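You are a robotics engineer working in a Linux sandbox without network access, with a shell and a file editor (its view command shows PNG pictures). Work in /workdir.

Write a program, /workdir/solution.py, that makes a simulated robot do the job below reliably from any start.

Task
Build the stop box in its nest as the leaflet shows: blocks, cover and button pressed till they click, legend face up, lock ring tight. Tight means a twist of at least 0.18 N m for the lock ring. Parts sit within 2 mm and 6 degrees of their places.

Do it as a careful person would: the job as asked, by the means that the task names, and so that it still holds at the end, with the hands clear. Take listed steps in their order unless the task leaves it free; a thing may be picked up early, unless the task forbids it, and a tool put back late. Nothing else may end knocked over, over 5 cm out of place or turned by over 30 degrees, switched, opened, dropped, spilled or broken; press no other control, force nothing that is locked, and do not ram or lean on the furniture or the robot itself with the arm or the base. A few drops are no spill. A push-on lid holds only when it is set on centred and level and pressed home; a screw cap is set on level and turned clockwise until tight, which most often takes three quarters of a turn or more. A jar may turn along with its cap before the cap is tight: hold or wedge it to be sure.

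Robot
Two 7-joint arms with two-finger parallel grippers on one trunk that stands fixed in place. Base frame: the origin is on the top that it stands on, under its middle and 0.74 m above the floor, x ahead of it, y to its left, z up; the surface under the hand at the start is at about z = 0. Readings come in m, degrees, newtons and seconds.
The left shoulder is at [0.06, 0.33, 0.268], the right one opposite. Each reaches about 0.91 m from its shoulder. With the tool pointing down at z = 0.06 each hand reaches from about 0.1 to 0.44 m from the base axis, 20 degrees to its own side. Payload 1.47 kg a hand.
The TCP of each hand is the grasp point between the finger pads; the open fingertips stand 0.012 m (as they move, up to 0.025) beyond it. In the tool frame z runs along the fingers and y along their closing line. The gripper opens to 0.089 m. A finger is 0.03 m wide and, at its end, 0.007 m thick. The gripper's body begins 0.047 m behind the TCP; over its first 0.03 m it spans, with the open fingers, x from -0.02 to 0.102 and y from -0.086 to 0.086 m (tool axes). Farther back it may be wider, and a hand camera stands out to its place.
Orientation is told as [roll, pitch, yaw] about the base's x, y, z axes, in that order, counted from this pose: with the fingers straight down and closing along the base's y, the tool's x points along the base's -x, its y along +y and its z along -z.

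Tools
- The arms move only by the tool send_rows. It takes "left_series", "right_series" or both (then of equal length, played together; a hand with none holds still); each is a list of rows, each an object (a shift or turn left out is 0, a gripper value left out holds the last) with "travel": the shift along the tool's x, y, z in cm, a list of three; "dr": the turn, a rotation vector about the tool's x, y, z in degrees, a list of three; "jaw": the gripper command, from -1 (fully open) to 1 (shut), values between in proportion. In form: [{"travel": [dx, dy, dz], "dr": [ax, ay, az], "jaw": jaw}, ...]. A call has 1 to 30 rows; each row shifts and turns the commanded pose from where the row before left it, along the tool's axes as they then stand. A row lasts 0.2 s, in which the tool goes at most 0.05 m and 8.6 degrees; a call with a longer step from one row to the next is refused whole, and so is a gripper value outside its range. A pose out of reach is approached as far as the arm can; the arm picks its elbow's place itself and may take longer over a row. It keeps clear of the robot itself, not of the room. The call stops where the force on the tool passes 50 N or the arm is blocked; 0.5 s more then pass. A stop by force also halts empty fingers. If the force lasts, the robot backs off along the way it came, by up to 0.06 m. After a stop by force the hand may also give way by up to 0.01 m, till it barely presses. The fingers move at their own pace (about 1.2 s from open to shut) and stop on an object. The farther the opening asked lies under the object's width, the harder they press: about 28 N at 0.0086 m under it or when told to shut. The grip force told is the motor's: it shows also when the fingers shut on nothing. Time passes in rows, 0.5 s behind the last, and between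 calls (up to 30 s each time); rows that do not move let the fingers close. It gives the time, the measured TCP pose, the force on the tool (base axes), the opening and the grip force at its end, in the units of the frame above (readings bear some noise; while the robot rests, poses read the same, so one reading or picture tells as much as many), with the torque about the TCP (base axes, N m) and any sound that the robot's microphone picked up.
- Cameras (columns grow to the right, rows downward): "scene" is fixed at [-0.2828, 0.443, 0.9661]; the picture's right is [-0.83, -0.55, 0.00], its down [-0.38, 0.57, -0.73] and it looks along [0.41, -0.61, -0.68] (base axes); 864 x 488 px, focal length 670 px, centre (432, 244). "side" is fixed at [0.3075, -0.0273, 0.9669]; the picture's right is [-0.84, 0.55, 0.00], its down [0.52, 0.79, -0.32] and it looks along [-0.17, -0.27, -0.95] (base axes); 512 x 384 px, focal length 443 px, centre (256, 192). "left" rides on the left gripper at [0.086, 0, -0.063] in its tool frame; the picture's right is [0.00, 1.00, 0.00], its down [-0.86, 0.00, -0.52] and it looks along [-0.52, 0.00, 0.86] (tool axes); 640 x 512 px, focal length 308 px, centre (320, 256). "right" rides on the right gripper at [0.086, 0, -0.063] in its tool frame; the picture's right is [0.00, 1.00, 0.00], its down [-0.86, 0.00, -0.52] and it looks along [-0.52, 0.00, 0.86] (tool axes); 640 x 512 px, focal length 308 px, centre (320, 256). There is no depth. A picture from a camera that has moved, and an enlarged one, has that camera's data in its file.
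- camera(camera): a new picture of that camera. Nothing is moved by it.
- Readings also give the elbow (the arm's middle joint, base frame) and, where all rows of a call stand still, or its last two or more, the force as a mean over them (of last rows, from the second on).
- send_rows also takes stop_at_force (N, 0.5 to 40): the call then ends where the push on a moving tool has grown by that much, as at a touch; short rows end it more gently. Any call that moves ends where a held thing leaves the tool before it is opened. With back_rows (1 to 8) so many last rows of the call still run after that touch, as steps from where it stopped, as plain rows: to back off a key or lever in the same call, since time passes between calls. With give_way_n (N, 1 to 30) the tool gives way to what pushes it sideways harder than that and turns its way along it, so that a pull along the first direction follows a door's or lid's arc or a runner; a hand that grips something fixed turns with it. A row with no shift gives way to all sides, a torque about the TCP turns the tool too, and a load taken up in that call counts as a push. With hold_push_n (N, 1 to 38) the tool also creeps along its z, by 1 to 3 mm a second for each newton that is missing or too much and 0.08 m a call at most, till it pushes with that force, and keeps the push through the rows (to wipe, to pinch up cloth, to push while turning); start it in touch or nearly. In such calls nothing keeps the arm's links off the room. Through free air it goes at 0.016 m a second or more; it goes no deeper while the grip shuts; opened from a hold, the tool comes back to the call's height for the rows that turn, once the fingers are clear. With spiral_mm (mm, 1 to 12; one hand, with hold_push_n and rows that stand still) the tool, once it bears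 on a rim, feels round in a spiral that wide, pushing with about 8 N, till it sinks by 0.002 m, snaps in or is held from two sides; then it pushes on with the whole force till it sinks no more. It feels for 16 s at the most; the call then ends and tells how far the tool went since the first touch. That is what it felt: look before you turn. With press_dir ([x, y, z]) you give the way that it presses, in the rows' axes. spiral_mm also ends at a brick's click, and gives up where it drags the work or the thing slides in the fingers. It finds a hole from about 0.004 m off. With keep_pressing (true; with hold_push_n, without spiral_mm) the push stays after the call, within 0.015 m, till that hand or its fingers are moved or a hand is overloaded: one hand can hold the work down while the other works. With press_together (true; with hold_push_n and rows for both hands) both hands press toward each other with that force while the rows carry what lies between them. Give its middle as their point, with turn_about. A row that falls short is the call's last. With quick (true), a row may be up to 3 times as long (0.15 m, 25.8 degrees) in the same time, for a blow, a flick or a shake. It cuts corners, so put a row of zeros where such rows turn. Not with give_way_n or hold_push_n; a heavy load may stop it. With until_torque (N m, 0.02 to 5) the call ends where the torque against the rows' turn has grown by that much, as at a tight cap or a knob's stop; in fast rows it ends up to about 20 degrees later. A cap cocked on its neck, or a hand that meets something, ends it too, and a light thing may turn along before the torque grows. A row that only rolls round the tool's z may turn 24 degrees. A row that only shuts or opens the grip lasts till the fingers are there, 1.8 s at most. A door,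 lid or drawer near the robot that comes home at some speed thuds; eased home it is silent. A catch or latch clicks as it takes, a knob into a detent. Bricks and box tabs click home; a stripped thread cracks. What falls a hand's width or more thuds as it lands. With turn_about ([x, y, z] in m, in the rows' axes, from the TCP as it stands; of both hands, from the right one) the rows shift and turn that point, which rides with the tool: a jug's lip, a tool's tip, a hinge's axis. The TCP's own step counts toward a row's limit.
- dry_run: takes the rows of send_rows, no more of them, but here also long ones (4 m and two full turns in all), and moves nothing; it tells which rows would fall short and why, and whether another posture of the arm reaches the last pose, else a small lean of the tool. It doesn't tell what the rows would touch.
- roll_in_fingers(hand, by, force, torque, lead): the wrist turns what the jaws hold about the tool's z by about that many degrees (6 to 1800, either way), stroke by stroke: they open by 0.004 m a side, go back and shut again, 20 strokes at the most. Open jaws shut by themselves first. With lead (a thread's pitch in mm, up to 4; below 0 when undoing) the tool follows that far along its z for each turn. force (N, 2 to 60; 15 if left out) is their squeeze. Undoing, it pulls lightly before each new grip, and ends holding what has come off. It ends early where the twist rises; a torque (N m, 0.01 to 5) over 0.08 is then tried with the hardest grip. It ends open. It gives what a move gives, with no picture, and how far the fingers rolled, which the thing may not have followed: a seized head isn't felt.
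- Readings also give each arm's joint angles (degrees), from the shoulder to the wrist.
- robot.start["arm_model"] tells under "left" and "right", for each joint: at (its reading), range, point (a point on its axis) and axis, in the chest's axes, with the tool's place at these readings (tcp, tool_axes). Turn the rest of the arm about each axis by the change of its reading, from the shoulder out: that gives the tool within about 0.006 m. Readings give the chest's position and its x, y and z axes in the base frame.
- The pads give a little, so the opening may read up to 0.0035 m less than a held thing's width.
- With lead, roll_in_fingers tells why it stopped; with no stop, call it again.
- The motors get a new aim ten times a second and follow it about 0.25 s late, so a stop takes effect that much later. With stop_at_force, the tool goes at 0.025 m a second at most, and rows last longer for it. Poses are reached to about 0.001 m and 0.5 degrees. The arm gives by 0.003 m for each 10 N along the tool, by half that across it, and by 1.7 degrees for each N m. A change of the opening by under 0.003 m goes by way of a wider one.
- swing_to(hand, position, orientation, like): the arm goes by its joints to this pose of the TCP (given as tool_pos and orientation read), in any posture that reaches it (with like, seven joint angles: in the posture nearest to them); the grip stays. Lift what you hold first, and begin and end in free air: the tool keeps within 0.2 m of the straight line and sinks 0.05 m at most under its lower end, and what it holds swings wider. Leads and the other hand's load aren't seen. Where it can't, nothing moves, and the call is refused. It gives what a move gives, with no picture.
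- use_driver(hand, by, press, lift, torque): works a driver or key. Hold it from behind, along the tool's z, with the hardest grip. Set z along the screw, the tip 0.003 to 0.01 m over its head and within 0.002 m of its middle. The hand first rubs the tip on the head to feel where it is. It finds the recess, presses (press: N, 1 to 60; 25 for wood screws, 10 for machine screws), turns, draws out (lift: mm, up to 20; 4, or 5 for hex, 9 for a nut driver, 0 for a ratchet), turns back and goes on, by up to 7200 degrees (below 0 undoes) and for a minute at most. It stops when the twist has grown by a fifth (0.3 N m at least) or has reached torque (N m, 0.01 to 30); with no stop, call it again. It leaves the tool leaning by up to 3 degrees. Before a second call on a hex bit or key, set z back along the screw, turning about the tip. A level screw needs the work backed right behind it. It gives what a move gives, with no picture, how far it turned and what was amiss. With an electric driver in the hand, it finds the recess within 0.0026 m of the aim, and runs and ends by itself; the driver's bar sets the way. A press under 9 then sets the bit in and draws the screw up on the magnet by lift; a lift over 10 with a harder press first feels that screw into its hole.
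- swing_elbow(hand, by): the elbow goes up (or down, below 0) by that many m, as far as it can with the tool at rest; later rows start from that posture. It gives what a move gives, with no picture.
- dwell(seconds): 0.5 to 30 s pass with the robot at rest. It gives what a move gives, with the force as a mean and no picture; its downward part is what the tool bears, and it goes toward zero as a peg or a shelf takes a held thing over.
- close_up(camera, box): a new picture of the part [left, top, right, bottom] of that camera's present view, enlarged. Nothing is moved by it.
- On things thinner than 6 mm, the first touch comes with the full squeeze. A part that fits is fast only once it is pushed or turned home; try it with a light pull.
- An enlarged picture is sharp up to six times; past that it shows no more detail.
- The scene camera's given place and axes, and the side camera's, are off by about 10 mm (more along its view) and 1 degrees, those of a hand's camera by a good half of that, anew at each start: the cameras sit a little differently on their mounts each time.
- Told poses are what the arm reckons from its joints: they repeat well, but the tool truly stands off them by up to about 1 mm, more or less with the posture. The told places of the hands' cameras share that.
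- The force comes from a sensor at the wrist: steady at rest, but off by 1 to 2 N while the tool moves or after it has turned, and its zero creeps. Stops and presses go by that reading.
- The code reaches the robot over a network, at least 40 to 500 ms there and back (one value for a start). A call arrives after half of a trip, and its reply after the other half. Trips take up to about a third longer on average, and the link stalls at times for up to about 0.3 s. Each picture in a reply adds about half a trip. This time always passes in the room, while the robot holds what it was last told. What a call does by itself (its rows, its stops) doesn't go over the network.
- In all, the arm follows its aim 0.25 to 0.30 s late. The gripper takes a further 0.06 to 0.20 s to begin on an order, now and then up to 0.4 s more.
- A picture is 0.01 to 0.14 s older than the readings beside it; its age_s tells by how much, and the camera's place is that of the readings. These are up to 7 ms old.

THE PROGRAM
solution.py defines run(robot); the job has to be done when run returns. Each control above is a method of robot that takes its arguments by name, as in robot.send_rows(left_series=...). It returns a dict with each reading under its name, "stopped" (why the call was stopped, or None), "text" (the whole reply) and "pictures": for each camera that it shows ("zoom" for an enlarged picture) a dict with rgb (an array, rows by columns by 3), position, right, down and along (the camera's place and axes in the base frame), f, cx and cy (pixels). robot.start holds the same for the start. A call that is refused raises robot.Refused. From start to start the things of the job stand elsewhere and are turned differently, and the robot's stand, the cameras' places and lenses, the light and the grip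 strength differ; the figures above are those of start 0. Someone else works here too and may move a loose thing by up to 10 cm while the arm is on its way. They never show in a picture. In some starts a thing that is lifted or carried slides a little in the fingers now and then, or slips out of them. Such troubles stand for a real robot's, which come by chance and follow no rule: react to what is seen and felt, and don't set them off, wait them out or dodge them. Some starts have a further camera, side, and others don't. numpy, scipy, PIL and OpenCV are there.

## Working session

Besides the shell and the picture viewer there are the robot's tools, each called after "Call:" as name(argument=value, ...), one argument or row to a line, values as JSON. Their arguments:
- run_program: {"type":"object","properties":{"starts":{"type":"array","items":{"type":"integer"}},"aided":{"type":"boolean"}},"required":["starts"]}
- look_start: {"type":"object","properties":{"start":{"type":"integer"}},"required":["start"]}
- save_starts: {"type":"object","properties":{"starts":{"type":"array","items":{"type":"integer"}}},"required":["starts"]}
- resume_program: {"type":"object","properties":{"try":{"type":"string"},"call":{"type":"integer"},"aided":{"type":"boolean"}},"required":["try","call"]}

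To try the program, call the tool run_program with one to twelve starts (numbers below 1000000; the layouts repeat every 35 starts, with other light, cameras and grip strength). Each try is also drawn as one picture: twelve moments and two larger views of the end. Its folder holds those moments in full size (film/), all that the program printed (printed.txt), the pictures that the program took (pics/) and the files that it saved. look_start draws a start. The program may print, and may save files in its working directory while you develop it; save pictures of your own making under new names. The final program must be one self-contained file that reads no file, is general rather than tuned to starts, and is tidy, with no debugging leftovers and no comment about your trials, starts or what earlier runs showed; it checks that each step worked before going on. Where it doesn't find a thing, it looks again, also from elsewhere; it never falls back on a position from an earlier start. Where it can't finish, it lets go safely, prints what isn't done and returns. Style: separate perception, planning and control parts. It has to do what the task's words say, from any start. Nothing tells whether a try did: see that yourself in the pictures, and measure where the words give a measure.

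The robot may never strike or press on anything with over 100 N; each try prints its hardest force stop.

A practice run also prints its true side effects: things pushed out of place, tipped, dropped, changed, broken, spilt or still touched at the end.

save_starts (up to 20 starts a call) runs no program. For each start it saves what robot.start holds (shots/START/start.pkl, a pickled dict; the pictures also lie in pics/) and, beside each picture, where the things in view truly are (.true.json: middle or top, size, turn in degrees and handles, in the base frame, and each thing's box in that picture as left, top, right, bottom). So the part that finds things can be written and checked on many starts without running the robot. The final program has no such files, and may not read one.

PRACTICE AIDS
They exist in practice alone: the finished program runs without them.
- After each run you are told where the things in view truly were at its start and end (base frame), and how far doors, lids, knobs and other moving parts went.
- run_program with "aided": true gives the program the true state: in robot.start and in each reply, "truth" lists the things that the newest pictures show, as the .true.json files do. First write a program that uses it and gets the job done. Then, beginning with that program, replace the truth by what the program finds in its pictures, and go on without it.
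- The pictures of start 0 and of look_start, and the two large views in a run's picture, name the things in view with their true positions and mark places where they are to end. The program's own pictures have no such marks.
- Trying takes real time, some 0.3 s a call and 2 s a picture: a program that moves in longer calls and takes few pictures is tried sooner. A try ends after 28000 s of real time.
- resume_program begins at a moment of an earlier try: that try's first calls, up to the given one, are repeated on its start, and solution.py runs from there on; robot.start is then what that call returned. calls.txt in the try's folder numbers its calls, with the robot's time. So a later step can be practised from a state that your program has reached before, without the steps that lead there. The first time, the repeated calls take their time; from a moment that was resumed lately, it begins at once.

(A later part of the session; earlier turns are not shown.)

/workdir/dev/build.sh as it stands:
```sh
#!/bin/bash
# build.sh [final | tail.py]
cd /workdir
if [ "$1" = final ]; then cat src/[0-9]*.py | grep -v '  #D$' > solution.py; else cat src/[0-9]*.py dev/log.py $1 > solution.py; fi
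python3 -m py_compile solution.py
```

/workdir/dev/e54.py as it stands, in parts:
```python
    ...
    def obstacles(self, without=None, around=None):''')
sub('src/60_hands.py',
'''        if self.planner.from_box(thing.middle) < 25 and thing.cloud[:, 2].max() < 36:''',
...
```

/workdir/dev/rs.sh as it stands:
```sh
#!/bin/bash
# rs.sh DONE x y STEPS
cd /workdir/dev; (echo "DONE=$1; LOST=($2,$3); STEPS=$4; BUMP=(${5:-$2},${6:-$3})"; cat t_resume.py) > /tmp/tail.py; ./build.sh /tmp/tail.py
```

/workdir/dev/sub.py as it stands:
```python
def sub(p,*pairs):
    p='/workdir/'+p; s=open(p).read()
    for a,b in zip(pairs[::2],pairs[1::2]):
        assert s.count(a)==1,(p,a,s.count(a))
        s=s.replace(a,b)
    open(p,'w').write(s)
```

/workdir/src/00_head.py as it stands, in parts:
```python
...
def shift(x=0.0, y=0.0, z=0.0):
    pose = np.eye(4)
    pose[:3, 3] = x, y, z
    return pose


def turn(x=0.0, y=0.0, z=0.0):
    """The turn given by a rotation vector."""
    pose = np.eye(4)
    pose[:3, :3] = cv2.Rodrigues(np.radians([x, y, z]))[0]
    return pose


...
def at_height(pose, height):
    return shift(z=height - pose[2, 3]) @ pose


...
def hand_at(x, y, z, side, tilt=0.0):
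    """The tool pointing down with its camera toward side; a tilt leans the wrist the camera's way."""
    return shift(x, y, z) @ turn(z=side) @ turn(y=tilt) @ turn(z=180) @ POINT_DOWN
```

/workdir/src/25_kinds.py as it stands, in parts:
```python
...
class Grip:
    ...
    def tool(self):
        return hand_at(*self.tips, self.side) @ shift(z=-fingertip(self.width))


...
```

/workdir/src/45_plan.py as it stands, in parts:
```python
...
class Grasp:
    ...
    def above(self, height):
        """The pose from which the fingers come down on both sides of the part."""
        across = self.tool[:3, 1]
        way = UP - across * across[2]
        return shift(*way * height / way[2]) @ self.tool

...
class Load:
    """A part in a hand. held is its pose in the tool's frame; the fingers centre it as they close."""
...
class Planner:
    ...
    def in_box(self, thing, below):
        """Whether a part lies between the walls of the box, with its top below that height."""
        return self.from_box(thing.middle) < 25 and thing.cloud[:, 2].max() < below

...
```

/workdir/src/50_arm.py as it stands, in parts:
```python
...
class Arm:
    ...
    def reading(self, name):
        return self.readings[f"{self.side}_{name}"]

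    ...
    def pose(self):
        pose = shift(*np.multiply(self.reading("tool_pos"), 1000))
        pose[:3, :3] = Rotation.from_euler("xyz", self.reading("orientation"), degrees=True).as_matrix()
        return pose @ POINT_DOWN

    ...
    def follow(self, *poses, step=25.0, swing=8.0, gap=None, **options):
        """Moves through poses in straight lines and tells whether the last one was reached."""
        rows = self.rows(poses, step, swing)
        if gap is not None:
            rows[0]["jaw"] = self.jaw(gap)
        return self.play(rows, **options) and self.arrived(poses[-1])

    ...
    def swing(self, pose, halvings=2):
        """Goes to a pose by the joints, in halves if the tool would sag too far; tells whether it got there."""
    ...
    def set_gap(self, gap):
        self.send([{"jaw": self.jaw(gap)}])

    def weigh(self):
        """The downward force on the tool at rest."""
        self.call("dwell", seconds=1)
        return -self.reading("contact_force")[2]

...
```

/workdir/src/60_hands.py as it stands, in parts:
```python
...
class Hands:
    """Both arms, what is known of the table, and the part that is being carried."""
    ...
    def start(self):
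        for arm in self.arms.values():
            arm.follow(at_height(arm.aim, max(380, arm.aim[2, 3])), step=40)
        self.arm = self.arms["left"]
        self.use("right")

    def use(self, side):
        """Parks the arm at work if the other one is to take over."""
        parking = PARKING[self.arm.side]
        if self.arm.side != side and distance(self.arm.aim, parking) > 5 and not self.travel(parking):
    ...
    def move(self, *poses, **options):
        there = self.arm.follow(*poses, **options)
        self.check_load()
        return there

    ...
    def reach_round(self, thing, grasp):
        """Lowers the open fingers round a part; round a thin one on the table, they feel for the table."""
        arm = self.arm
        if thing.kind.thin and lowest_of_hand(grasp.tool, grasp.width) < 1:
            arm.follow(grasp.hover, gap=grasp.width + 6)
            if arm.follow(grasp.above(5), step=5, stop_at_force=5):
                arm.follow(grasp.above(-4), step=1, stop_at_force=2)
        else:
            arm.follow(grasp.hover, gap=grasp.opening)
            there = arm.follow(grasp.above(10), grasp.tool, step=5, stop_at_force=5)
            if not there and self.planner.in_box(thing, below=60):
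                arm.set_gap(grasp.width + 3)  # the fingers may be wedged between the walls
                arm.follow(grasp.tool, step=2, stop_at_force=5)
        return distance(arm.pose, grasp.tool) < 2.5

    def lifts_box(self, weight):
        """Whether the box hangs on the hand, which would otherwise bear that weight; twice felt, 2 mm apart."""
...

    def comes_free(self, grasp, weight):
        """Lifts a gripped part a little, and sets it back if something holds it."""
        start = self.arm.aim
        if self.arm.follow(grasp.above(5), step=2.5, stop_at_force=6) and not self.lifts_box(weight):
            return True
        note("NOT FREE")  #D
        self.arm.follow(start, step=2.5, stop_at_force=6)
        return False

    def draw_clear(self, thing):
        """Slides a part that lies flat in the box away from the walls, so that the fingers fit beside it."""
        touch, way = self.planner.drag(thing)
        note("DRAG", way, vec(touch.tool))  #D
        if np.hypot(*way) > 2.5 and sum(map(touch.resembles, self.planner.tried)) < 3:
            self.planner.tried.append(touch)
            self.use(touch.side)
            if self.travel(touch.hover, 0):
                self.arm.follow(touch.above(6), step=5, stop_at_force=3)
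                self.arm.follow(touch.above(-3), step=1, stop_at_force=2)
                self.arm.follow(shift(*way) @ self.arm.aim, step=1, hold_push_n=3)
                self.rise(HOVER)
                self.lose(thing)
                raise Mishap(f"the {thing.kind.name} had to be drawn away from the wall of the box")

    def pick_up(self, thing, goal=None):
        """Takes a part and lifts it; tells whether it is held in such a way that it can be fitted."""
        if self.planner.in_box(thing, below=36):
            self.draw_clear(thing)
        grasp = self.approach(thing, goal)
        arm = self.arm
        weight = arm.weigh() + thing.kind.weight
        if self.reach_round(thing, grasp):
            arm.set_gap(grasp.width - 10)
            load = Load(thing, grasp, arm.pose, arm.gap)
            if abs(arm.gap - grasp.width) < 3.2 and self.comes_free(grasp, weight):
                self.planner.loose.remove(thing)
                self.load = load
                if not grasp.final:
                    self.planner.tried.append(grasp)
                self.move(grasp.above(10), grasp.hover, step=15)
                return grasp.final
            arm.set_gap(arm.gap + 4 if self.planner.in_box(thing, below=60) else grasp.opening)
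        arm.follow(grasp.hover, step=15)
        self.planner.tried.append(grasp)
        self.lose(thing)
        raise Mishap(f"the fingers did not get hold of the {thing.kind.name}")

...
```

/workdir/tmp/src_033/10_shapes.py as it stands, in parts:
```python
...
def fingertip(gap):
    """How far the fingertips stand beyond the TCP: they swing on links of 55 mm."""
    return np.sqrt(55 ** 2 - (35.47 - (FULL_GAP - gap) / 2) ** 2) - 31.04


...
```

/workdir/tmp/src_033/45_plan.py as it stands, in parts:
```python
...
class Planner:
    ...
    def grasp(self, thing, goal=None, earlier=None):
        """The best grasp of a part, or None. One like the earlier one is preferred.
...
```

```bash
cd /workdir/dev; cat > /tmp/tail.py <<'EOF'


def run(robot):
    hands = Hands(robot); arm = hands.arm
    nest = shift(333.3, -365.0, 0) @ turn(z=-90)
    arm.follow(at_height(arm.aim, 200))
    for side in (90, 180):
        arm.swing(nest @ hand_at(0, 0, 150, side))
        for gap in (20, 30, 34, 37, 40, 43, 46):
            arm.set_gap(gap)
            arm.follow(nest @ hand_at(0, 0, 66, side))
            arm.follow(nest @ hand_at(0, 0, 30, side), step=1, stop_at_force=2)
            print(side, gap, "%.1f" % arm.gap, "tcp z %.1f" % arm.pose[2, 3], "tip %.1f" % (arm.pose[2, 3] - fingertip(arm.gap) - 1), arm.reading("contact_force"), arm.reading("torque"))
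            arm.set_gap(gap - 4)
            arm.follow(nest @ hand_at(0, 0, 70, side), step=5)
        arm.follow(nest @ hand_at(0, 0, 150, side))
EOF
./build.sh /tmp/tail.py; sed -n 46,52p ../runs/051_start197/calls.txt
```

```text
46 49.1 s send_rows
47 51.1 s swing_to
48 51.2 s dry_run
49 52.3 s send_rows
50 52.5 s dry_run
51 52.6 s close_up
52 53.6 s dry_run
```

Call:
resume_program(
  try="051_start197",
  call=46,
)

```text
start 197: the program ran to its end; ended at 176 s after 75 calls; force stops 0; side effects: none; picture: runs/054_start197/film.png
truly, at the start (base frame, m): cable gland middle [0.226, -0.388, 0.01], turned -85.0 degrees; legend plate middle [0.358, -0.06, 0.018], turned -90.0 degrees; stop box cover middle [0.364, -0.585, 0.031], turned 20.0 degrees; lock ring middle [0.412, -0.376, 0.005], turned 127.0 degrees; mushroom button middle [0.38, -0.483, 0.014], turned -59.0 degrees; red contact block middle [0.169, -0.454, 0.022], turned -170.0 degrees; green contact block middle [0.337, -0.184, 0.022], turned -103.0 degrees; red contact block middle [0.245, -0.251, 0.022], turned 170.0 degrees; leaflet middle [0.589, -0.261, 0.133], turned -88.0 degrees; joint cover middle [0.323, 0.225, 0.083], turned -90.0 degrees; worn brake disc middle [0.283, 0.09, 0.008], turned -80.0 degrees; leaflet middle [0.622, 0.295, 0.133], turned -90.0 degrees; stop box base middle [0.333, -0.365, 0.021], turned -90.0 degrees
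truly, at the end (base frame, m): cable gland middle [0.226, -0.388, 0.01], turned -85.0 degrees; legend plate middle [0.358, -0.06, 0.018], turned -90.0 degrees; stop box cover middle [0.364, -0.585, 0.031], turned 20.0 degrees; lock ring middle [0.412, -0.376, 0.005], turned 127.0 degrees; mushroom button middle [0.38, -0.483, 0.014], turned -59.0 degrees; red contact block middle [0.169, -0.454, 0.022], turned -170.0 degrees; green contact block middle [0.337, -0.184, 0.022], turned -103.0 degrees; red contact block middle [0.245, -0.251, 0.022], turned 170.0 degrees; stop box base middle [0.334, -0.358, 0.027], turned -88.0 degrees; leaflet middle [0.589, -0.261, 0.133], turned -88.0 degrees; joint cover middle [0.323, 0.225, 0.083], turned -90.0 degrees
90 20 20.0 tcp z 36.5 tip 11.6 [0.7, 0.1, 0.8] [-0.05, 0.01, 0.01]
90 30 30.0 tcp z 53.5 tip 28.9 [0.5, 0.0, 0.8] [-0.02, 0.05, 0.01]
90 34 34.0 tcp z 51.4 tip 27.0 [-0.2, -0.7, -0.3] [0.15, 0.01, -0.01]
90 37 36.8 tcp z 54.5 tip 30.4 [-0.4, 0.2, 0.0] [0.11, -0.03, 0.0]
90 40 40.0 tcp z 59.5 tip 35.7 [-0.3, -0.3, -0.2] [0.02, -0.06, 0.0]
90 43 42.8 tcp z 62.6 tip 39.1 [0.3, 0.1, 0.7] [0.01, 0.05, 0.0]
90 46 46.4 tcp z 62.5 tip 39.4 [0.3, 0.1, 0.6] [-0.01, 0.04, 0.0]
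180 20 20.4 tcp z 51.1 tip 26.2 [-0.2, 0.0, 0.5] [0.01, 0.0, 0.0]
180 30 29.6 tcp z 50.9 tip 26.3 [0.6, -0.5, 1.0] [0.08, 0.08, -0.01]
180 34 34.0 tcp z 57.7 tip 33.3 [0.4, -0.4, 0.5] [0.1, 0.04, -0.01]
180 37 37.2 tcp z 57.6 tip 33.5 [0.0, 0.1, 0.5] [-0.02, -0.01, -0.01]
180 40 40.0 tcp z 57.4 tip 33.6 [-0.4, 0.4, 0.3] [-0.04, -0.03, -0.01]
180 43 43.2 tcp z 57.0 tip 33.5 [0.2, 0.4, 0.7] [-0.06, 0.06, -0.01]
180 46 46.4 tcp z 61.4 tip 38.3 [0.8, 0.1, -0.2] [-0.02, -0.01, -0.01]
```

```bash
cd /workdir/dev; sed -i 's/hand_at(0, 0, 30, side)/hand_at(0, 0, 45.5, side)/; s/(20, 30, 34, 37, 40, 43, 46)/(26, 30, 34, 37, 40, 43, 46)/' /tmp/tail.py; ./build.sh /tmp/tail.py
```

```text
(no output)
```

Call:
resume_program(
  try="051_start197",
  call=46,
)

```text
start 197: the program ran to its end; ended at 193 s after 75 calls; force stops 0; side effects: none; picture: runs/055_start197/film.png
truly, at the start (base frame, m): cable gland middle [0.226, -0.388, 0.01], turned -85.0 degrees; legend plate middle [0.358, -0.06, 0.018], turned -90.0 degrees; stop box cover middle [0.364, -0.585, 0.031], turned 20.0 degrees; lock ring middle [0.412, -0.376, 0.005], turned 127.0 degrees; mushroom button middle [0.38, -0.483, 0.014], turned -59.0 degrees; red contact block middle [0.169, -0.454, 0.022], turned -170.0 degrees; green contact block middle [0.337, -0.184, 0.022], turned -103.0 degrees; red contact block middle [0.245, -0.251, 0.022], turned 170.0 degrees; leaflet middle [0.589, -0.261, 0.133], turned -88.0 degrees; joint cover middle [0.323, 0.225, 0.083], turned -90.0 degrees; worn brake disc middle [0.283, 0.09, 0.008], turned -80.0 degrees; leaflet middle [0.622, 0.295, 0.133], turned -90.0 degrees; stop box base middle [0.333, -0.365, 0.021], turned -90.0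 degrees
truly, at the end (base frame, m): cable gland middle [0.226, -0.388, 0.01], turned -85.0 degrees; legend plate middle [0.358, -0.06, 0.018], turned -90.0 degrees; stop box cover middle [0.364, -0.585, 0.031], turned 20.0 degrees; lock ring middle [0.412, -0.376, 0.005], turned 127.0 degrees; mushroom button middle [0.38, -0.483, 0.014], turned -59.0 degrees; red contact block middle [0.169, -0.454, 0.022], turned -170.0 degrees; green contact block middle [0.337, -0.184, 0.022], turned -103.0 degrees; red contact block middle [0.245, -0.251, 0.022], turned 170.0 degrees; stop box base middle [0.333, -0.365, 0.021], turned -90.0 degrees; leaflet middle [0.589, -0.261, 0.133], turned -88.0 degrees; joint cover middle [0.323, 0.225, 0.083], turned -90.0 degrees
90 26 26.0 tcp z 45.4 tip 20.6 [-0.5, -0.1, 0.1] [0.02, -0.08, -0.01]
90 30 30.0 tcp z 45.1 tip 20.5 [0.1, -0.2, -0.2] [0.03, 0.01, 0.0]
90 34 34.0 tcp z 45.2 tip 20.8 [0.1, -0.2, -0.4] [0.01, 0.02, -0.01]
90 37 36.8 tcp z 52.5 tip 28.4 [-0.2, 0.0, 0.4] [0.01, -0.04, 0.01]
90 40 40.0 tcp z 52.3 tip 28.5 [0.7, -0.1, 0.4] [0.05, 0.07, -0.03]
90 43 43.2 tcp z 52.2 tip 28.7 [0.6, 0.0, -0.5] [0.03, 0.08, -0.01]
90 46 45.6 tcp z 51.5 tip 28.3 [-0.3, -0.1, 0.5] [0.02, 0.0, 0.0]
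180 26 25.6 tcp z 45.1 tip 20.3 [0.2, -0.4, 0.7] [0.06, 0.03, 0.01]
180 30 29.6 tcp z 45.1 tip 20.5 [0.0, -0.7, 0.4] [0.12, 0.0, -0.02]
180 34 33.6 tcp z 45.5 tip 21.1 [0.3, -0.6, 0.0] [0.09, 0.01, 0.0]
180 37 36.8 tcp z 52.7 tip 28.6 [-0.3, 0.5, 0.8] [-0.04, -0.05, -0.01]
180 40 40.0 tcp z 52.4 tip 28.6 [-0.1, -0.3, 0.4] [0.02, 0.01, -0.01]
180 43 43.2 tcp z 52.2 tip 28.7 [0.3, 0.2, 0.2] [-0.01, 0.07, -0.01]
180 46 46.0 tcp z 51.7 tip 28.6 [-0.1, 0.0, 0.4] [0.0, 0.0, 0.0]
```

```bash
cd /workdir/dev; cat > e55.py <<'EOF'
from sub import sub
sub('src/60_hands.py',
'''            there = arm.follow(grasp.above(10), grasp.tool, step=5, stop_at_force=5)
            if not there and self.planner.in_box(thing, below=60):
                arm.set_gap(grasp.width + 3)  # the fingers may be wedged between the walls
                arm.follow(grasp.tool, step=2, stop_at_force=5)
''',
'''            arm.follow(grasp.above(10), grasp.tool, step=5, stop_at_force=5)
''',
'''        if np.hypot(*way) > 2.5 and''', '''        if np.hypot(*way) > 3.5 and''',
'''    def comes_free(self, grasp, weight):
        """Lifts a gripped part a little, and sets it back if something holds it."""
        start = self.arm.aim
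        if self.arm.follow(grasp.above(5), step=2.5, stop_at_force=6) and not self.lifts_box(weight):''',
'''    def comes_free(self, lifted, weight):
        """Lifts a gripped part a little, and sets it back if something holds it."""
        start = self.arm.aim
        if self.arm.follow(lifted, step=2.5, stop_at_force=6) and not self.lifts_box(weight):''',
'''        arm = self.arm
        weight = arm.weigh() + thing.kind.weight
        if self.reach_round(thing, grasp):
            arm.set_gap(grasp.width - 10)
            load = Load(thing, grasp, arm.pose, arm.gap)
            if abs(arm.gap - grasp.width) < 3.2 and self.comes_free(grasp, weight):''',
'''        arm, in_box = self.arm, self.planner.in_box(thing, below=60)
        weight = arm.weigh() + thing.kind.weight
        if self.reach_round(thing, grasp) or in_box:  # there the backs of the fingers may stop on the rim
            short = max(arm.aim[2, 3] - grasp.tool[2, 3], 0)
            arm.set_gap(grasp.width - 10)
            load = Load(thing, grasp, arm.pose, arm.gap)
            if abs(arm.gap - grasp.width) < 3.2 and self.comes_free(grasp.above(short + 5), weight):''',
'''                self.move(grasp.above(10), grasp.hover, step=15)
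                return grasp.final
            arm.set_gap(arm.gap + 4 if self.planner.in_box(thing, below=60) else grasp.opening)''',
'''                self.move(grasp.above(short + 10), grasp.hover, step=15)
                return grasp.final
            arm.set_gap(arm.gap + 4 if in_box else grasp.opening)''')
EOF
PYTHONPATH=.:$PYTHONPATH python3 e55.py; ./rs.sh 0 333 -352 1
```

```text
(no output)
```

Call:
resume_program(
  try="051_start197",
  call=106,
  aided=true,
)

```text
start 197: the program ran to its end; ended at 390 s after 226 calls; force stops 0; side effects: none; picture: runs/056_start197/film.png
truly, at the start (base frame, m): cable gland middle [0.226, -0.388, 0.01], turned -85.0 degrees; legend plate middle [0.358, -0.06, 0.018], turned -90.0 degrees; stop box cover middle [0.364, -0.585, 0.031], turned 20.0 degrees; lock ring middle [0.412, -0.376, 0.005], turned 127.0 degrees; mushroom button middle [0.38, -0.483, 0.014], turned -59.0 degrees; red contact block middle [0.169, -0.454, 0.022], turned -170.0 degrees; green contact block middle [0.337, -0.184, 0.022], turned -103.0 degrees; red contact block middle [0.245, -0.251, 0.022], turned 170.0 degrees; leaflet middle [0.589, -0.261, 0.133], turned -88.0 degrees; joint cover middle [0.323, 0.225, 0.083], turned -90.0 degrees; worn brake disc middle [0.283, 0.09, 0.008], turned -80.0 degrees; leaflet middle [0.622, 0.295, 0.133], turned -90.0 degrees; stop box base middle [0.333, -0.365, 0.021], turned -90.0 degrees
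truly, at the end (base frame, m): cable gland middle [0.226, -0.388, 0.01], turned -85.0 degrees; legend plate middle [0.358, -0.06, 0.018], turned -90.0 degrees; stop box cover middle [0.364, -0.585, 0.031], turned 20.0 degrees; lock ring middle [0.412, -0.376, 0.005], turned 127.0 degrees; mushroom button middle [0.38, -0.483, 0.014], turned -59.0 degrees; red contact block middle [0.333, -0.349, 0.032], turned 90.0 degrees; green contact block middle [0.337, -0.184, 0.022], turned -103.0 degrees; red contact block middle [0.245, -0.251, 0.022], turned 170.0 degrees; stop box base middle [0.333, -0.365, 0.021], turned -90.0 degrees; leaflet middle [0.589, -0.261, 0.133], turned -88.0 degrees; joint cover middle [0.323, 0.225, 0.083], turned -90.0 degrees
Trying again: the red block had to be drawn away from the wall of the box.
```

```bash
cd /workdir; grep -E "^(GRASP|MISHAP|locate|NOT FREE|HEAVY|PUT|FAULT|SLIPPED|DRAG)|stopped|heard" runs/056_start197/log.txt | cut -c1-150 | sed 's/  */ /g' | head -40
```

```text
locate red block 1.77 flat 0.71 [ 336.67 -352.1 25.64] lean 89.2 180.0
DRAG (-3, -13) [ 336.67 -352.1 55.53 -0. ]
 190.4 r send_ 9 [ 336.8 -351.9 55.5 0.2] F [-0.2 0. 0.7] tz 0.02 gap 0.0 19.1 J [-16 0 167 -5] stopped in row 9 (right hand): the force
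MISHAP the red block had to be drawn away from the wall of the box
locate red block 1.82 flat 0.69 [ 330.36 -364.39 25.82] lean 90.1 180.0
DRAG (3, -1) [ 330.36 -364.39 55.22 -90. ]
GRASP red block right [ 352.36 -364.76 25.87 118.74] lean 90 tool [ 326.7 -364.23 46.96 -0.91] tilt 15 34 42 False cost 75
 244.8 r send_ 12 [ 327.1 -363.9 52.2 -1. ] F [0.1 0.3 0.4] tz 0.0 gap 42.8 0.0 J [-25 -34 179 20] stopped in row 12 (right hand): the force o
 260.0 r send_ 8 [ 239.2 -517.8 42.3 -159.8] F [-0.5 -0.3 0.3] tz 0.01 gap 34.0 23.0 J [-14 -10 171 43] stopped in row 5 (right hand): the forc
PUT ASIDE [ 241.72 -516.87 5.32 -159.8 ] lean 43 False
locate red block 1.88 flat 1.87 [ 260.8 -510.18 6.49] lean 89.7 90.0
GRASP red block right [ 281.44 -502.64 6.05 -75.21] lean 90 tool [ 250.11 -514.04 28.25 -160.01] tilt 31 34 50 False cost 22
 321.9 r send_ 8 [ 235.6 -508.5 33. -120.3] F [0.1 0.2 0.1] tz 0.03 gap 34.0 22.4 J [ 11 -1 158 169] stopped in row 6 (right hand): the force o
PUT ASIDE [ 224.27 -528.27 -0.29 59.96] lean 0 False
locate red block 1.84 flat 1.85 [ 224.13 -528.52 22.58] lean 0.2 0.0
GRASP red block right [ 224.17 -528.48 0. 60.04] lean 0 tool [ 227.66 -522.42 54.36 60.04] tilt 0 34 49 True cost -15
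 378.2 r send_ 26 [ 333.9 -356.4 70.4 -89.8] F [-0.1 -0.3 0.1] tz -0.01 gap 34.0 22.3 J [-21 2 167 83] stopped in row 24 (right hand): the f
 385.3 r send_ 6 [ 333.2 -355.9 65. -89.8] F [ 0.1 -0.3 -0.8] tz 0.0 gap 34.0 22.2 J [-20 2 168 83] heard: snap stopped in row 6 (right hand
```

```bash
cd /workdir/dev; grep -l "thread" ../runs/*/log.txt | tail -5; cat t_flip.py; (echo 'FAULT_SEED=11; FAULT_KINDS=None; FAULT_COUNT=3; FAULT_WHEN=(1,2,2,3,3,4,5,6)'; cat t_fault.py) > /tmp/tail.py; ./build.sh /tmp/tail.py
```

```text
def run(robot):
    try: _flip(robot)
    except Exception: note(traceback.format_exc()); raise

def _flip(robot):
    hands = Hands(robot); hands.start()
    names = ["red block", "green block", "red block", "gland", "cover", "legend", "ring", "button"]
    nest = hands.survey([KINDS[n] for n in names]); P = hands.planner; arm = hands.arm; kind = KINDS["legend"]
    rng = np.random.default_rng(int(arm.camera.mount[0, 3] * 1e5))
    hands.pick_up(next(t for t in P.loose if t.kind is kind)); hands.put_aside()
    spot = P.loose.pop(0).pose
    def truth():
        arm.look(); return next((t for t in arm.readings["truth"] if "legend" in t["name"]), None)
    pose = spot
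    for trial in range(18):
        mode = ("plain", "touch", "plainhigh", "tilt20", "touch", "tilt30")[trial % 6]
        side = arm.chain.bearing(pose) + rng.uniform(-90, 90)
        tilt = int(mode[4:]) if mode.startswith("tilt") else 0
        if not hands.travel(hand_at(*pose[:2, 3], 90, side), 74): note("no way"); continue
        t = truth()
        if t is None: note("LOST"); break
        rough = shift(*np.multiply(t["centre"][:2], 1000))
        if distance(rough, pose) > 10: hands.travel(hand_at(*rough[:2, 3], 90, side), 74)
        pose = measure_on_table(arm.look(rough[:3, 3], 50), Thing(kind, rough))
        if pose is None: note("not measured"); pose = rough
        tool = hand_at(*pose[:2, 3], 0, side, tilt) @ shift(z=-fingertip(58))
        if tilt:
            corner = moved(tool, (14.5, 0, fingertip(58)))
            tool = shift(*(pose[:3, 3] - corner) + 1.2 * turn(z=side)[:3, 0]) @ tool
        if mode.startswith("plain"):
            tool = shift(z=0.5 if mode == "plain" else 2.0) @ tool
            arm.follow(shift(z=40) @ tool); arm.follow(tool, step=5, stop_at_force=5)
        else:
            arm.follow(shift(z=40) @ tool, gap=64); arm.follow(shift(z=5) @ tool, step=10)
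            arm.follow(shift(z=-5) @ tool, step=1, stop_at_force=2)
        z0 = arm.pose[2, 3] - tool[2, 3]
        arm.set_gap(48)
        gap, force, z1, tq = arm.gap, arm.reading("contact_force"), arm.pose[2, 3] - tool[2, 3], arm.reading("torque")
        here = arm.pose
        arm.follow(shift(z=40) @ arm.aim, step=15)
        note("RESULT", mode, "z %.1f %.1f gap %.1f -> %.1f" % (z0, z1, gap, arm.gap), force, np.round(np.array(tq) @ here[:3, :3], 2), "err", (pose - rough)[:2, 3])
        if arm.gap > 55:
            if tilt:
                t = truth(); note("   in hand", t and (t["centre"], t["tilt"]))
            back = shift(*(spot - pose)[:2, 3].clip(-8, 8)) @ here
            arm.follow(shift(z=6) @ back, step=10); arm.follow(shift(z=1.5) @ back, step=2, stop_at_force=2)
            pose = shift(*(spot - pose)[:2, 3].clip(-8, 8)) @ pose
        arm.set_gap(74); arm.follow(shift(z=50) @ arm.aim, step=15)
    hands.withdraw()
```

Call:
run_program(
  starts=[211,212,213,214,215,216,217,218,219,220,221,222],
  aided=true,
)

```text
start 211: the program ran to its end; ended at 838 s after 668 calls; force stops 0; side effects: none; picture: runs/057_start211/film.png
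truly, at the start (base frame, m): cable gland middle [0.394, -0.199, 0.01], turned 141.0 degrees; legend plate middle [0.358, -0.06, 0.018], turned -90.0 degrees; stop box cover middle [0.512, -0.597, 0.031], turned 149.0 degrees; lock ring middle [0.379, -0.465, 0.005], turned 45.0 degrees; mushroom button middle [0.315, -0.474, 0.014], turned -68.0 degrees; red contact block middle [0.16, 0.024, 0.022], turned 80.0 degrees; green contact block middle [0.203, -0.336, 0.022], turned -154.0 degrees; red contact block middle [0.288, -0.219, 0.022], turned 52.0 degrees; leaflet middle [0.562, -0.284, 0.133], turned -80.0 degrees; worn brake disc middle [0.283, 0.09, 0.008], turned -80.0 degrees; joint cover middle [0.323, 0.225, 0.083], turned -90.0 degrees; stop box base middle [0.333, -0.365, 0.021], turned -90.0 degrees; safety goggles middle [0.518, -0.88, 0.257], turned -80.0 degrees; leaflet middle [0.622, 0.295, 0.133], turned -90.0 degrees
truly, at the end (base frame, m): cable gland middle [0.333, -0.409, 0.025], turned -90.0 degrees; legend plate middle [0.333, -0.365, 0.064], turned -88.0 degrees; stop box cover middle [0.333, -0.365, 0.06], turned 90.0 degrees; lock ring middle [0.333, -0.365, 0.07], turned -8.0 degrees; mushroom button middle [0.333, -0.365, 0.093], turned 9.0 degrees; red contact block middle [0.333, -0.349, 0.032], turned -90.0 degrees; green contact block middle [0.333, -0.365, 0.032], turned 90.0 degrees; red contact block middle [0.333, -0.381, 0.032], turned -90.0 degrees; stop box base middle [0.333, -0.365, 0.021], turned -90.0 degrees; leaflet middle [0.562, -0.284, 0.133], turned -80.0 degrees; joint cover middle [0.323, 0.225, 0.083], turned -90.0 degrees
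Trying again: the gland slipped out of the fingers.
Trying again: the cover slipped out of the fingers.
Trying again: the legend slipped out of the fingers.

start 212: the program ran to its end; ended at 1229 s after 1038 calls; force stops 0; side effects: none; picture: runs/057_start212/film.png
truly, at the start (base frame, m): cable gland middle [0.334, -0.232, 0.01], turned 176.0 degrees; legend plate middle [0.358, -0.06, 0.018], turned -90.0 degrees; stop box cover middle [0.197, -0.491, 0.031], turned 127.0 degrees; lock ring middle [0.301, -0.574, 0.005], turned -81.0 degrees; mushroom button middle [0.489, -0.424, 0.014], turned -3.0 degrees; red contact block middle [0.473, -0.076, 0.022], turned 5.0 degrees; green contact block middle [0.322, -0.166, 0.022], turned 168.0 degrees; red contact block middle [0.461, -0.244, 0.022], turned -67.0 degrees; joint cover middle [0.323, 0.225, 0.083], turned -90.0 degrees; stop box base middle [0.333, -0.365, 0.021], turned -90.0 degrees; worn brake disc middle [0.283, 0.09, 0.008], turned -80.0 degrees; leaflet middle [0.622, 0.295, 0.133], turned -90.0 degrees; safety goggles middle [0.518, -0.88, 0.257], turned -80.0 degrees; leaflet middle [0.629, -0.338, 0.133], turned -88.0 degrees
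truly, at the end (base frame, m): cable gland middle [0.333, -0.41, 0.025], turned -91.0 degrees; legend plate middle [0.333, -0.365, 0.064], turned -92.0 degrees; stop box cover middle [0.333, -0.365, 0.06], turned -91.0 degrees; lock ring middle [0.333, -0.365, 0.07], turned -164.0 degrees; mushroom button middle [0.333, -0.365, 0.093], turned 86.0 degrees; red contact block middle [0.333, -0.381, 0.032], turned -91.0 degrees; green contact block middle [0.333, -0.365, 0.032], turned -91.0 degrees; red contact block middle [0.333, -0.349, 0.032], turned 89.0 degrees; stop box base middle [0.333, -0.365, 0.021], turned -91.0 degrees; leaflet middle [0.629, -0.338, 0.133], turned -88.0 degrees; joint cover middle [0.323, 0.225, 0.083], turned -90.0 degrees
Trying again: the red block slipped out of the fingers.
Trying again: the red block slipped out of the fingers.
Trying again: the green block slipped out of the fingers.
Trying again: the cover slipped out of the fingers.
Trying again: the button slipped out of the fingers.

start 213: the program ran to its end; ended at 810 s after 731 calls; force stops 0; side effects: none; picture: runs/057_start213/film.png
truly, at the start (base frame, m): cable gland middle [0.406, 0.225, 0.01], turned -121.0 degrees; legend plate middle [0.308, 0.19, 0.018], turned -90.0 degrees; stop box cover middle [0.288, -0.302, 0.031], turned -66.0 degrees; lock ring middle [0.315, -0.003, 0.005], turned -58.0 degrees; mushroom button middle [0.154, -0.127, 0.014], turned 129.0 degrees; red contact block middle [0.416, -0.138, 0.022], turned -142.0 degrees; green contact block middle [0.19, 0.045, 0.022], turned 174.0 degrees; red contact block middle [0.252, 0.154, 0.022], turned -20.0 degrees; leaflet middle [0.559, -0.116, 0.133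], turned -91.0 degrees; stop box base middle [0.283, -0.115, 0.021], turned -90.0 degrees; safety goggles middle [0.468, -0.63, 0.257], turned -80.0 degrees
truly, at the end (base frame, m): cable gland middle [0.406, 0.225, 0.01], turned -121.0 degrees; legend plate middle [0.309, 0.191, 0.018], turned -101.0 degrees; stop box cover middle [0.288, -0.302, 0.031], turned -66.0 degrees; lock ring middle [0.322, 0.002, 0.005], turned -61.0 degrees; mushroom button middle [0.154, -0.127, 0.014], turned 129.0 degrees; red contact block middle [0.416, -0.138, 0.022], turned -142.0 degrees; green contact block middle [0.19, 0.045, 0.022], turned 174.0 degrees; red contact block middle [0.385, -0.016, 0.022], turned -80.0 degrees; leaflet middle [0.559, -0.116, 0.133], turned -91.0 degrees; stop box base middle [0.283, -0.115, 0.021], turned -90.0 degrees; joint cover middle [0.273, 0.475, 0.083], turned -90.0 degrees; leaflet middle [0.572, 0.545, 0.133], turned -90.0 degrees; worn brake disc middle [0.233, 0.34, 0.008], turned -80.0 degrees
truly, parts that move: top tool cabinet drawer slides from 0 (shut) to 375 (open) mm: 0 at the start, 0 to 0 on the way, 0 at the end
Trying again: the red block slipped out of the fingers.
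Trying again: the red block slipped out of the fingers.
Trying again: the red block slipped out of the fingers.
Trying again: the fingers did not get hold of the red block.
Trying again: the fingers did not get hold of the red block.
Stopped: the red block could not be fitted. Not done: red block, green block, red block, gland, cover, legend, ring, button.

start 214: the program ran to its end; ended at 920 s after 721 calls; force stops 0; side effects: none; picture: runs/057_start214/film.png
truly, at the start (base frame, m): cable gland middle [0.466, -0.318, 0.01], turned -82.0 degrees; legend plate middle [0.358, -0.06, 0.018], turned -90.0 degrees; stop box cover middle [0.37, -0.502, 0.031], turned 132.0 degrees; lock ring middle [0.33, -0.254, 0.005], turned 11.0 degrees; mushroom button middle [0.267, -0.263, 0.014], turned -57.0 degrees; red contact block middle [0.212, -0.321, 0.022], turned -15.0 degrees; green contact block middle [0.418, -0.182, 0.022], turned -152.0 degrees; red contact block middle [0.224, -0.199, 0.022], turned 113.0 degrees; worn brake disc middle [0.283, 0.09, 0.008], turned -80.0 degrees; safety goggles middle [0.518, -0.88, 0.257], turned -80.0 degrees; leaflet middle [0.619, -0.276, 0.133], turned -94.0 degrees; joint cover middle [0.323, 0.225, 0.083], turned -90.0 degrees; stop box base middle [0.333, -0.365, 0.021], turned -90.0 degrees
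truly, at the end (base frame, m): cable gland middle [0.333, -0.41, 0.025], turned -91.0 degrees; legend plate middle [0.333, -0.365, 0.064], turned -90.0 degrees; stop box cover middle [0.333, -0.365, 0.06], turned 179.0 degrees; lock ring middle [0.333, -0.365, 0.07], turned 3.0 degrees; mushroom button middle [0.333, -0.365, 0.093], turned -132.0 degrees; red contact block middle [0.333, -0.381, 0.032], turned -91.0 degrees; green contact block middle [0.333, -0.365, 0.032], turned -91.0 degrees; red contact block middle [0.333, -0.349, 0.032], turned 89.0 degrees; stop box base middle [0.333, -0.365, 0.021], turned -91.0 degrees; leaflet middle [0.619, -0.276, 0.133], turned -94.0 degrees; joint cover middle [0.323, 0.225, 0.083], turned -90.0 degrees
Trying again: the red block slipped out of the fingers.
Trying again: the cover slipped out of the fingers.
Trying again: the legend slipped out of the fingers.

start 215: the program ran to its end; ended at 805 s after 635 calls; force stops 0; side effects: none; picture: runs/057_start215/film.png
truly, at the start (base frame, m): cable gland middle [0.149, -0.158, 0.01], turned 84.0 degrees; legend plate middle [0.258, -0.06, 0.018], turned -90.0 degrees; stop box cover middle [0.287, -0.208, 0.031], turned 162.0 degrees; lock ring middle [0.362, -0.427, 0.005], turned -18.0 degrees; mushroom button middle [0.194, -0.246, 0.014], turned 24.0 degrees; red contact block middle [0.261, -0.485, 0.022], turned 172.0 degrees; green contact block middle [0.23, 0.016, 0.022], turned -24.0 degrees; red contact block middle [0.324, -0.117, 0.022], turned 179.0 degrees; leaflet middle [0.529, -0.33, 0.133], turned -91.0 degrees; safety goggles middle [0.418, -0.88, 0.257], turned -80.0 degrees; leaflet middle [0.522, 0.295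, 0.133], turned -90.0 degrees; worn brake disc middle [0.183, 0.09, 0.008], turned -80.0 degrees; joint cover middle [0.223, 0.225, 0.083], turned -90.0 degrees; stop box base middle [0.233, -0.365, 0.021], turned -90.0 degrees
truly, at the end (base frame, m): cable gland middle [0.233, -0.41, 0.025], turned -91.0 degrees; legend plate middle [0.233, -0.365, 0.064], turned -92.0 degrees; stop box cover middle [0.233, -0.365, 0.06], turned 89.0 degrees; lock ring middle [0.233, -0.365, 0.07], turned -14.0 degrees; mushroom button middle [0.233, -0.365, 0.093], turned -32.0 degrees; red contact block middle [0.233, -0.381, 0.032], turned 89.0 degrees; green contact block middle [0.233, -0.365, 0.032], turned 89.0 degrees; red contact block middle [0.233, -0.349, 0.032], turned 89.0 degrees; stop box base middle [0.233, -0.365, 0.021], turned -91.0 degrees; leaflet middle [0.529, -0.33, 0.133], turned -91.0 degrees; joint cover middle [0.223, 0.225, 0.083], turned -90.0 degrees; leaflet middle [0.522, 0.295, 0.133], turned -90.0 degrees
Trying again: the gland slipped out of the fingers.
Trying again: the cover slipped out of the fingers.
Trying again: the ring is no longer where it was.
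Trying again: the ring slipped out of the fingers.
Trying again: the button slipped out of the fingers.

start 216: the program ran to its end; ended at 449 s after 358 calls; force stops 0; side effects: sb block1 is still touched; picture: runs/057_start216/film.png
truly, at the start (base frame, m): cable gland middle [0.3, -0.476, 0.01], turned -141.0 degrees; legend plate middle [0.358, -0.06, 0.018], turned -90.0 degrees; stop box cover middle [0.416, -0.531, 0.031], turned 177.0 degrees; lock ring middle [0.443, -0.367, 0.005], turned 49.0 degrees; mushroom button middle [0.203, -0.612, 0.014], turned 114.0 degrees; red contact block middle [0.413, -0.2, 0.022], turned 102.0 degrees; green contact block middle [0.187, -0.25, 0.022], turned 130.0 degrees; red contact block middle [0.255, -0.28, 0.022], turned -97.0 degrees; stop box base middle [0.333, -0.365, 0.021], turned -90.0 degrees; worn brake disc middle [0.283, 0.09, 0.008], turned -80.0 degrees; joint cover middle [0.323, 0.225, 0.083], turned -90.0 degrees; safety goggles middle [0.518, -0.88, 0.257], turned -80.0 degrees; leaflet middle [0.625, -0.328, 0.133], turned -91.0 degrees
truly, at the end (base frame, m): cable gland middle [0.3, -0.476, 0.01], turned -141.0 degrees; legend plate middle [0.358, -0.06, 0.018], turned -90.0 degrees; stop box cover middle [0.416, -0.531, 0.031], turned 177.0 degrees; lock ring middle [0.443, -0.367, 0.005], turned 49.0 degrees; mushroom button middle [0.203, -0.612, 0.014], turned 114.0 degrees; red contact block middle [0.307, -0.279, 0.03], turned -88.0 degrees; green contact block middle [0.333, -0.339, 0.239], turned 90.0 degrees; red contact block middle [0.22, -0.125, 0.006], turned 0.0 degrees; stop box base middle [0.308, -0.297, 0.024], turned -88.0 degrees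; leaflet middle [0.625, -0.328, 0.133], turned -91.0 degrees; joint cover middle [0.323, 0.225, 0.083], turned -90.0 degrees
Trying again: the green block slipped out of the fingers.
Trying again: the red block slipped out of the fingers.
Stopped: a part does not click home. Not done: red block, gland, cover, legend, ring, button.

start 217: the program ran to its end; ended at 1057 s after 684 calls; force stops 0; side effects: none; picture: runs/057_start217/film.png
truly, at the start (base frame, m): cable gland middle [0.342, -0.201, 0.01], turned -56.0 degrees; legend plate middle [0.358, -0.06, 0.018], turned -90.0 degrees; stop box cover middle [0.382, -0.562, 0.031], turned 6.0 degrees; lock ring middle [0.414, -0.201, 0.005], turned 173.0 degrees; mushroom button middle [0.231, -0.373, 0.014], turned -145.0 degrees; red contact block middle [0.136, -0.143, 0.022], turned 18.0 degrees; green contact block middle [0.435, -0.306, 0.022], turned -14.0 degrees; red contact block middle [0.325, -0.274, 0.022], turned -52.0 degrees; stop box base middle [0.333, -0.365, 0.021], turned -90.0 degrees; leaflet middle [0.628, -0.337, 0.133], turned -89.0 degrees; worn brake disc middle [0.283, 0.09, 0.008], turned -80.0 degrees; joint cover middle [0.323, 0.225, 0.083], turned -90.0 degrees
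truly, at the end (base frame, m): cable gland middle [0.332, -0.41, 0.025], turned -91.0 degrees; legend plate middle [0.333, -0.365, 0.064], turned -91.0 degrees; stop box cover middle [0.333, -0.365, 0.06], turned 179.0 degrees; lock ring middle [0.333, -0.365, 0.07], turned 129.0 degrees; mushroom button middle [0.333, -0.365, 0.093], turned -12.0 degrees; red contact block middle [0.333, -0.381, 0.032], turned -90.0 degrees; green contact block middle [0.333, -0.365, 0.032], turned 90.0 degrees; red contact block middle [0.333, -0.349, 0.032], turned -91.0 degrees; stop box base middle [0.333, -0.365, 0.021], turned -91.0 degrees; leaflet middle [0.628, -0.337, 0.133], turned -89.0 degrees; joint cover middle [0.323, 0.225, 0.083], turned -90.0 degrees
Trying again: the cover slipped out of the fingers.
Trying again: the fingers did not get hold of the cover.
Trying again: the fingers did not get hold of the cover.
Trying again: the legend slipped out of the fingers.
Trying again: the fingers did not get hold of the ring.
Trying again: the button slipped out of the fingers.

start 218: the program ran to its end; ended at 1038 s after 855 calls; force stops 0; side effects: none; picture: runs/057_start218/film.png
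truly, at the start (base frame, m): cable gland middle [0.197, -0.444, 0.01], turned -163.0 degrees; legend plate middle [0.358, -0.06, 0.018], turned -90.0 degrees; stop box cover middle [0.293, -0.553, 0.031], turned 98.0 degrees; lock ring middle [0.491, -0.159, 0.005], turned 77.0 degrees; mushroom button middle [0.399, -0.472, 0.014], turned 45.0 degrees; red contact block middle [0.199, -0.244, 0.022], turned 113.0 degrees; green contact block middle [0.27, -0.212, 0.022], turned 106.0 degrees; red contact block middle [0.465, -0.237, 0.022], turned -68.0 degrees; stop box base middle [0.333, -0.365, 0.021], turned -90.0 degrees; leaflet middle [0.634, -0.4, 0.133], turned -90.0 degrees; joint cover middle [0.323, 0.225, 0.083], turned -90.0 degrees; worn brake disc middle [0.283, 0.09, 0.008], turned -80.0 degrees; safety goggles middle [0.518, -0.88, 0.257], turned -80.0 degrees
truly, at the end (base frame, m): cable gland middle [0.333, -0.41, 0.025], turned -91.0 degrees; legend plate middle [0.333, -0.365, 0.064], turned -91.0 degrees; stop box cover middle [0.333, -0.365, 0.06], turned 89.0 degrees; lock ring middle [0.333, -0.365, 0.07], turned -35.0 degrees; mushroom button middle [0.333, -0.365, 0.093], turned 55.0 degrees; red contact block middle [0.333, -0.381, 0.032], turned 90.0 degrees; green contact block middle [0.333, -0.365, 0.032], turned 89.0 degrees; red contact block middle [0.333, -0.349, 0.032], turned 89.0 degrees; stop box base middle [0.333, -0.365, 0.021], turned -91.0 degrees; leaflet middle [0.634, -0.4, 0.133], turned -90.0 degrees; joint cover middle [0.323, 0.225, 0.083], turned -90.0 degrees
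Trying again: the green block slipped out of the fingers.
Trying again: the gland slipped out of the fingers.
Trying again: the fingers did not get hold of the gland.
Trying again: the ring slipped out of the fingers.
Trying again: the button slipped out of the fingers.

start 219: the program ran to its end; ended at 816 s after 691 calls; force stops 0; side effects: none; picture: runs/057_start219/film.png
truly, at the start (base frame, m): cable gland middle [0.442, -0.08, 0.01], turned 76.0 degrees; legend plate middle [0.358, -0.06, 0.018], turned -90.0 degrees; stop box cover middle [0.45, -0.286, 0.031], turned -155.0 degrees; lock ring middle [0.224, -0.451, 0.005], turned -79.0 degrees; mushroom button middle [0.281, -0.191, 0.014], turned -26.0 degrees; red contact block middle [0.314, -0.292, 0.022], turned 145.0 degrees; green contact block middle [0.438, -0.174, 0.022], turned -172.0 degrees; red contact block middle [0.157, 0.002, 0.022], turned 58.0 degrees; stop box base middle [0.333, -0.365, 0.021], turned -90.0 degrees; leaflet middle [0.626, -0.357, 0.133], turned -87.0 degrees; joint cover middle [0.323, 0.225, 0.083], turned -90.0 degrees; worn brake disc middle [0.283, 0.09, 0.008], turned -80.0 degrees; safety goggles middle [0.518, -0.88, 0.257], turned -80.0 degrees; leaflet middle [0.622, 0.295, 0.133], turned -90.0 degrees
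truly, at the end (base frame, m): cable gland middle [0.333, -0.41, 0.025], turned -90.0 degrees; legend plate middle [0.333, -0.365, 0.064], turned -91.0 degrees; stop box cover middle [0.333, -0.365, 0.06], turned 0.0 degrees; lock ring middle [0.333, -0.365, 0.07], turned -58.0 degrees; mushroom button middle [0.333, -0.365, 0.093], turned -57.0 degrees; red contact block middle [0.333, -0.349, 0.032], turned -90.0 degrees; green contact block middle [0.333, -0.365, 0.032], turned -91.0 degrees; red contact block middle [0.333, -0.381, 0.032], turned -91.0 degrees; stop box base middle [0.333, -0.365, 0.021], turned -90.0 degrees; leaflet middle [0.63, -0.366, 0.133], turned -88.0 degrees; joint cover middle [0.323, 0.225, 0.083], turned -90.0 degrees
Trying again: the red block slipped out of the fingers.
Trying again: the gland slipped out of the fingers.
Trying again: the legend slipped out of the fingers.

start 220: the program ran to its end; ended at 956 s after 821 calls; force stops 0; side effects: none; picture: runs/057_start220/film.png
truly, at the start (base frame, m): cable gland middle [0.395, -0.113, 0.01], turned -129.0 degrees; legend plate middle [0.308, 0.19, 0.018], turned -90.0 degrees; stop box cover middle [0.289, -0.247, 0.031], turned -128.0 degrees; lock ring middle [0.297, -0.001, 0.005], turned 176.0 degrees; mushroom button middle [0.137, -0.207, 0.014], turned 74.0 degrees; red contact block middle [0.137, -0.096, 0.022], turned -23.0 degrees; green contact block middle [0.416, -0.178, 0.022], turned 110.0 degrees; red contact block middle [0.179, 0.087, 0.022], turned 163.0 degrees; safety goggles middle [0.468, -0.63, 0.257], turned -80.0 degrees; leaflet middle [0.577, -0.056, 0.133], turned -91.0 degrees; stop box base middle [0.283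, -0.115, 0.021], turned -90.0 degrees; top tool cabinet drawer middle [0.366, -0.78, 0.123], slid to 0.0 (shut 0.0, open 0.375)
truly, at the end (base frame, m): cable gland middle [0.283, -0.16, 0.025], turned -90.0 degrees; legend plate middle [0.283, -0.115, 0.064], turned -91.0 degrees; stop box cover middle [0.283, -0.115, 0.06], turned 179.0 degrees; lock ring middle [0.283, -0.115, 0.07], turned 152.0 degrees; mushroom button middle [0.283, -0.115, 0.093], turned -107.0 degrees; red contact block middle [0.283, -0.099, 0.032], turned -90.0 degrees; green contact block middle [0.283, -0.115, 0.032], turned -90.0 degrees; red contact block middle [0.283, -0.131, 0.032], turned 90.0 degrees; stop box base middle [0.283, -0.115, 0.021], turned -90.0 degrees; joint cover middle [0.273, 0.475, 0.083], turned -90.0 degrees; leaflet middle [0.577, -0.056, 0.133], turned -91.0 degrees; leaflet middle [0.572, 0.545, 0.133], turned -90.0 degrees; worn brake disc middle [0.233, 0.34, 0.008], turned -80.0 degrees
truly, parts that move: top tool cabinet drawer slides from 0 (shut) to 375 (open) mm: 0 at the start, 0 to 0 on the way, 0 at the end
Trying again: the green block slipped out of the fingers.
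Trying again: the legend slipped out of the fingers.
Trying again: the button slipped out of the fingers.

start 221: the program ran to its end; ended at 824 s after 726 calls; force stops 0; side effects: none; picture: runs/057_start221/film.png
truly, at the start (base frame, m): cable gland middle [0.278, -0.118, 0.01], turned -114.0 degrees; legend plate middle [0.358, -0.06, 0.018], turned -90.0 degrees; stop box cover middle [0.359, -0.233, 0.031], turned -4.0 degrees; lock ring middle [0.435, -0.208, 0.005], turned 72.0 degrees; mushroom button middle [0.442, -0.31, 0.014], turned 18.0 degrees; red contact block middle [0.236, -0.253, 0.022], turned 140.0 degrees; green contact block middle [0.193, -0.485, 0.022], turned -104.0 degrees; red contact block middle [0.164, -0.34, 0.022], turned 5.0 degrees; joint cover middle [0.323, 0.225, 0.083], turned -90.0 degrees; worn brake disc middle [0.283, 0.09, 0.008], turned -80.0 degrees; leaflet middle [0.61, -0.322, 0.133], turned -92.0 degrees; stop box base middle [0.333, -0.365, 0.021], turned -90.0 degrees; leaflet middle [0.622, 0.295, 0.133], turned -90.0 degrees; safety goggles middle [0.518, -0.88, 0.257], turned -80.0 degrees
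truly, at the end (base frame, m): cable gland middle [0.333, -0.409, 0.025], turned -90.0 degrees; legend plate middle [0.333, -0.365, 0.064], turned -90.0 degrees; stop box cover middle [0.333, -0.365, 0.06], turned 90.0 degrees; lock ring middle [0.333, -0.365, 0.07], turned 41.0 degrees; mushroom button middle [0.333, -0.365, 0.093], turned -118.0 degrees; red contact block middle [0.333, -0.381, 0.032], turned 90.0 degrees; green contact block middle [0.333, -0.365, 0.032], turned -90.0 degrees; red contact block middle [0.333, -0.349, 0.032], turned 90.0 degrees; stop box base middle [0.333, -0.365, 0.021], turned -90.0 degrees; leaflet middle [0.61, -0.322, 0.133], turned -92.0 degrees; joint cover middle [0.323, 0.225, 0.083], turned -90.0 degrees
Trying again: the green block slipped out of the fingers.
Trying again: the cover slipped out of the fingers.
Trying again: the ring slipped out of the fingers.
Trying again: the ring slipped out of the fingers.

start 222: the program ran to its end; ended at 1000 s after 891 calls; force stops 0; side effects: none; picture: runs/057_start222/film.png
truly, at the start (base frame, m): cable gland middle [0.36, -0.203, 0.01], turned -150.0 degrees; legend plate middle [0.358, -0.06, 0.018], turned -90.0 degrees; stop box cover middle [0.234, -0.465, 0.031], turned 171.0 degrees; lock ring middle [0.128, -0.477, 0.005], turned -71.0 degrees; mushroom button middle [0.422, -0.552, 0.014], turned -167.0 degrees; red contact block middle [0.217, -0.388, 0.022], turned -161.0 degrees; green contact block middle [0.457, -0.335, 0.022], turned 81.0 degrees; red contact block middle [0.24, -0.186, 0.022], turned -2.0 degrees; worn brake disc middle [0.283, 0.09, 0.008], turned -80.0 degrees; joint cover middle [0.323, 0.225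, 0.083], turned -90.0 degrees; stop box base middle [0.333, -0.365, 0.021], turned -90.0 degrees; leaflet middle [0.631, -0.334, 0.133], turned -91.0 degrees; safety goggles middle [0.518, -0.88, 0.257], turned -80.0 degrees
truly, at the end (base frame, m): cable gland middle [0.333, -0.41, 0.025], turned -91.0 degrees; legend plate middle [0.333, -0.365, 0.064], turned -93.0 degrees; stop box cover middle [0.333, -0.365, 0.06], turned 179.0 degrees; lock ring middle [0.333, -0.365, 0.07], turned 10.0 degrees; mushroom button middle [0.333, -0.365, 0.093], turned -138.0 degrees; red contact block middle [0.333, -0.349, 0.032], turned -90.0 degrees; green contact block middle [0.333, -0.365, 0.032], turned 89.0 degrees; red contact block middle [0.333, -0.381, 0.032], turned -91.0 degrees; stop box base middle [0.333, -0.365, 0.021], turned -91.0 degrees; leaflet middle [0.631, -0.334, 0.133], turned -91.0 degrees; joint cover middle [0.323, 0.225, 0.083], turned -90.0 degrees
Trying again: the red block slipped out of the fingers.
Trying again: the red block slipped out of the fingers.
Trying again: the red block slipped out of the fingers.
Trying again: the fingers did not get hold of the gland.
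Trying again: the gland slipped out of the fingers.
Trying again: the legend slipped out of the fingers.
```

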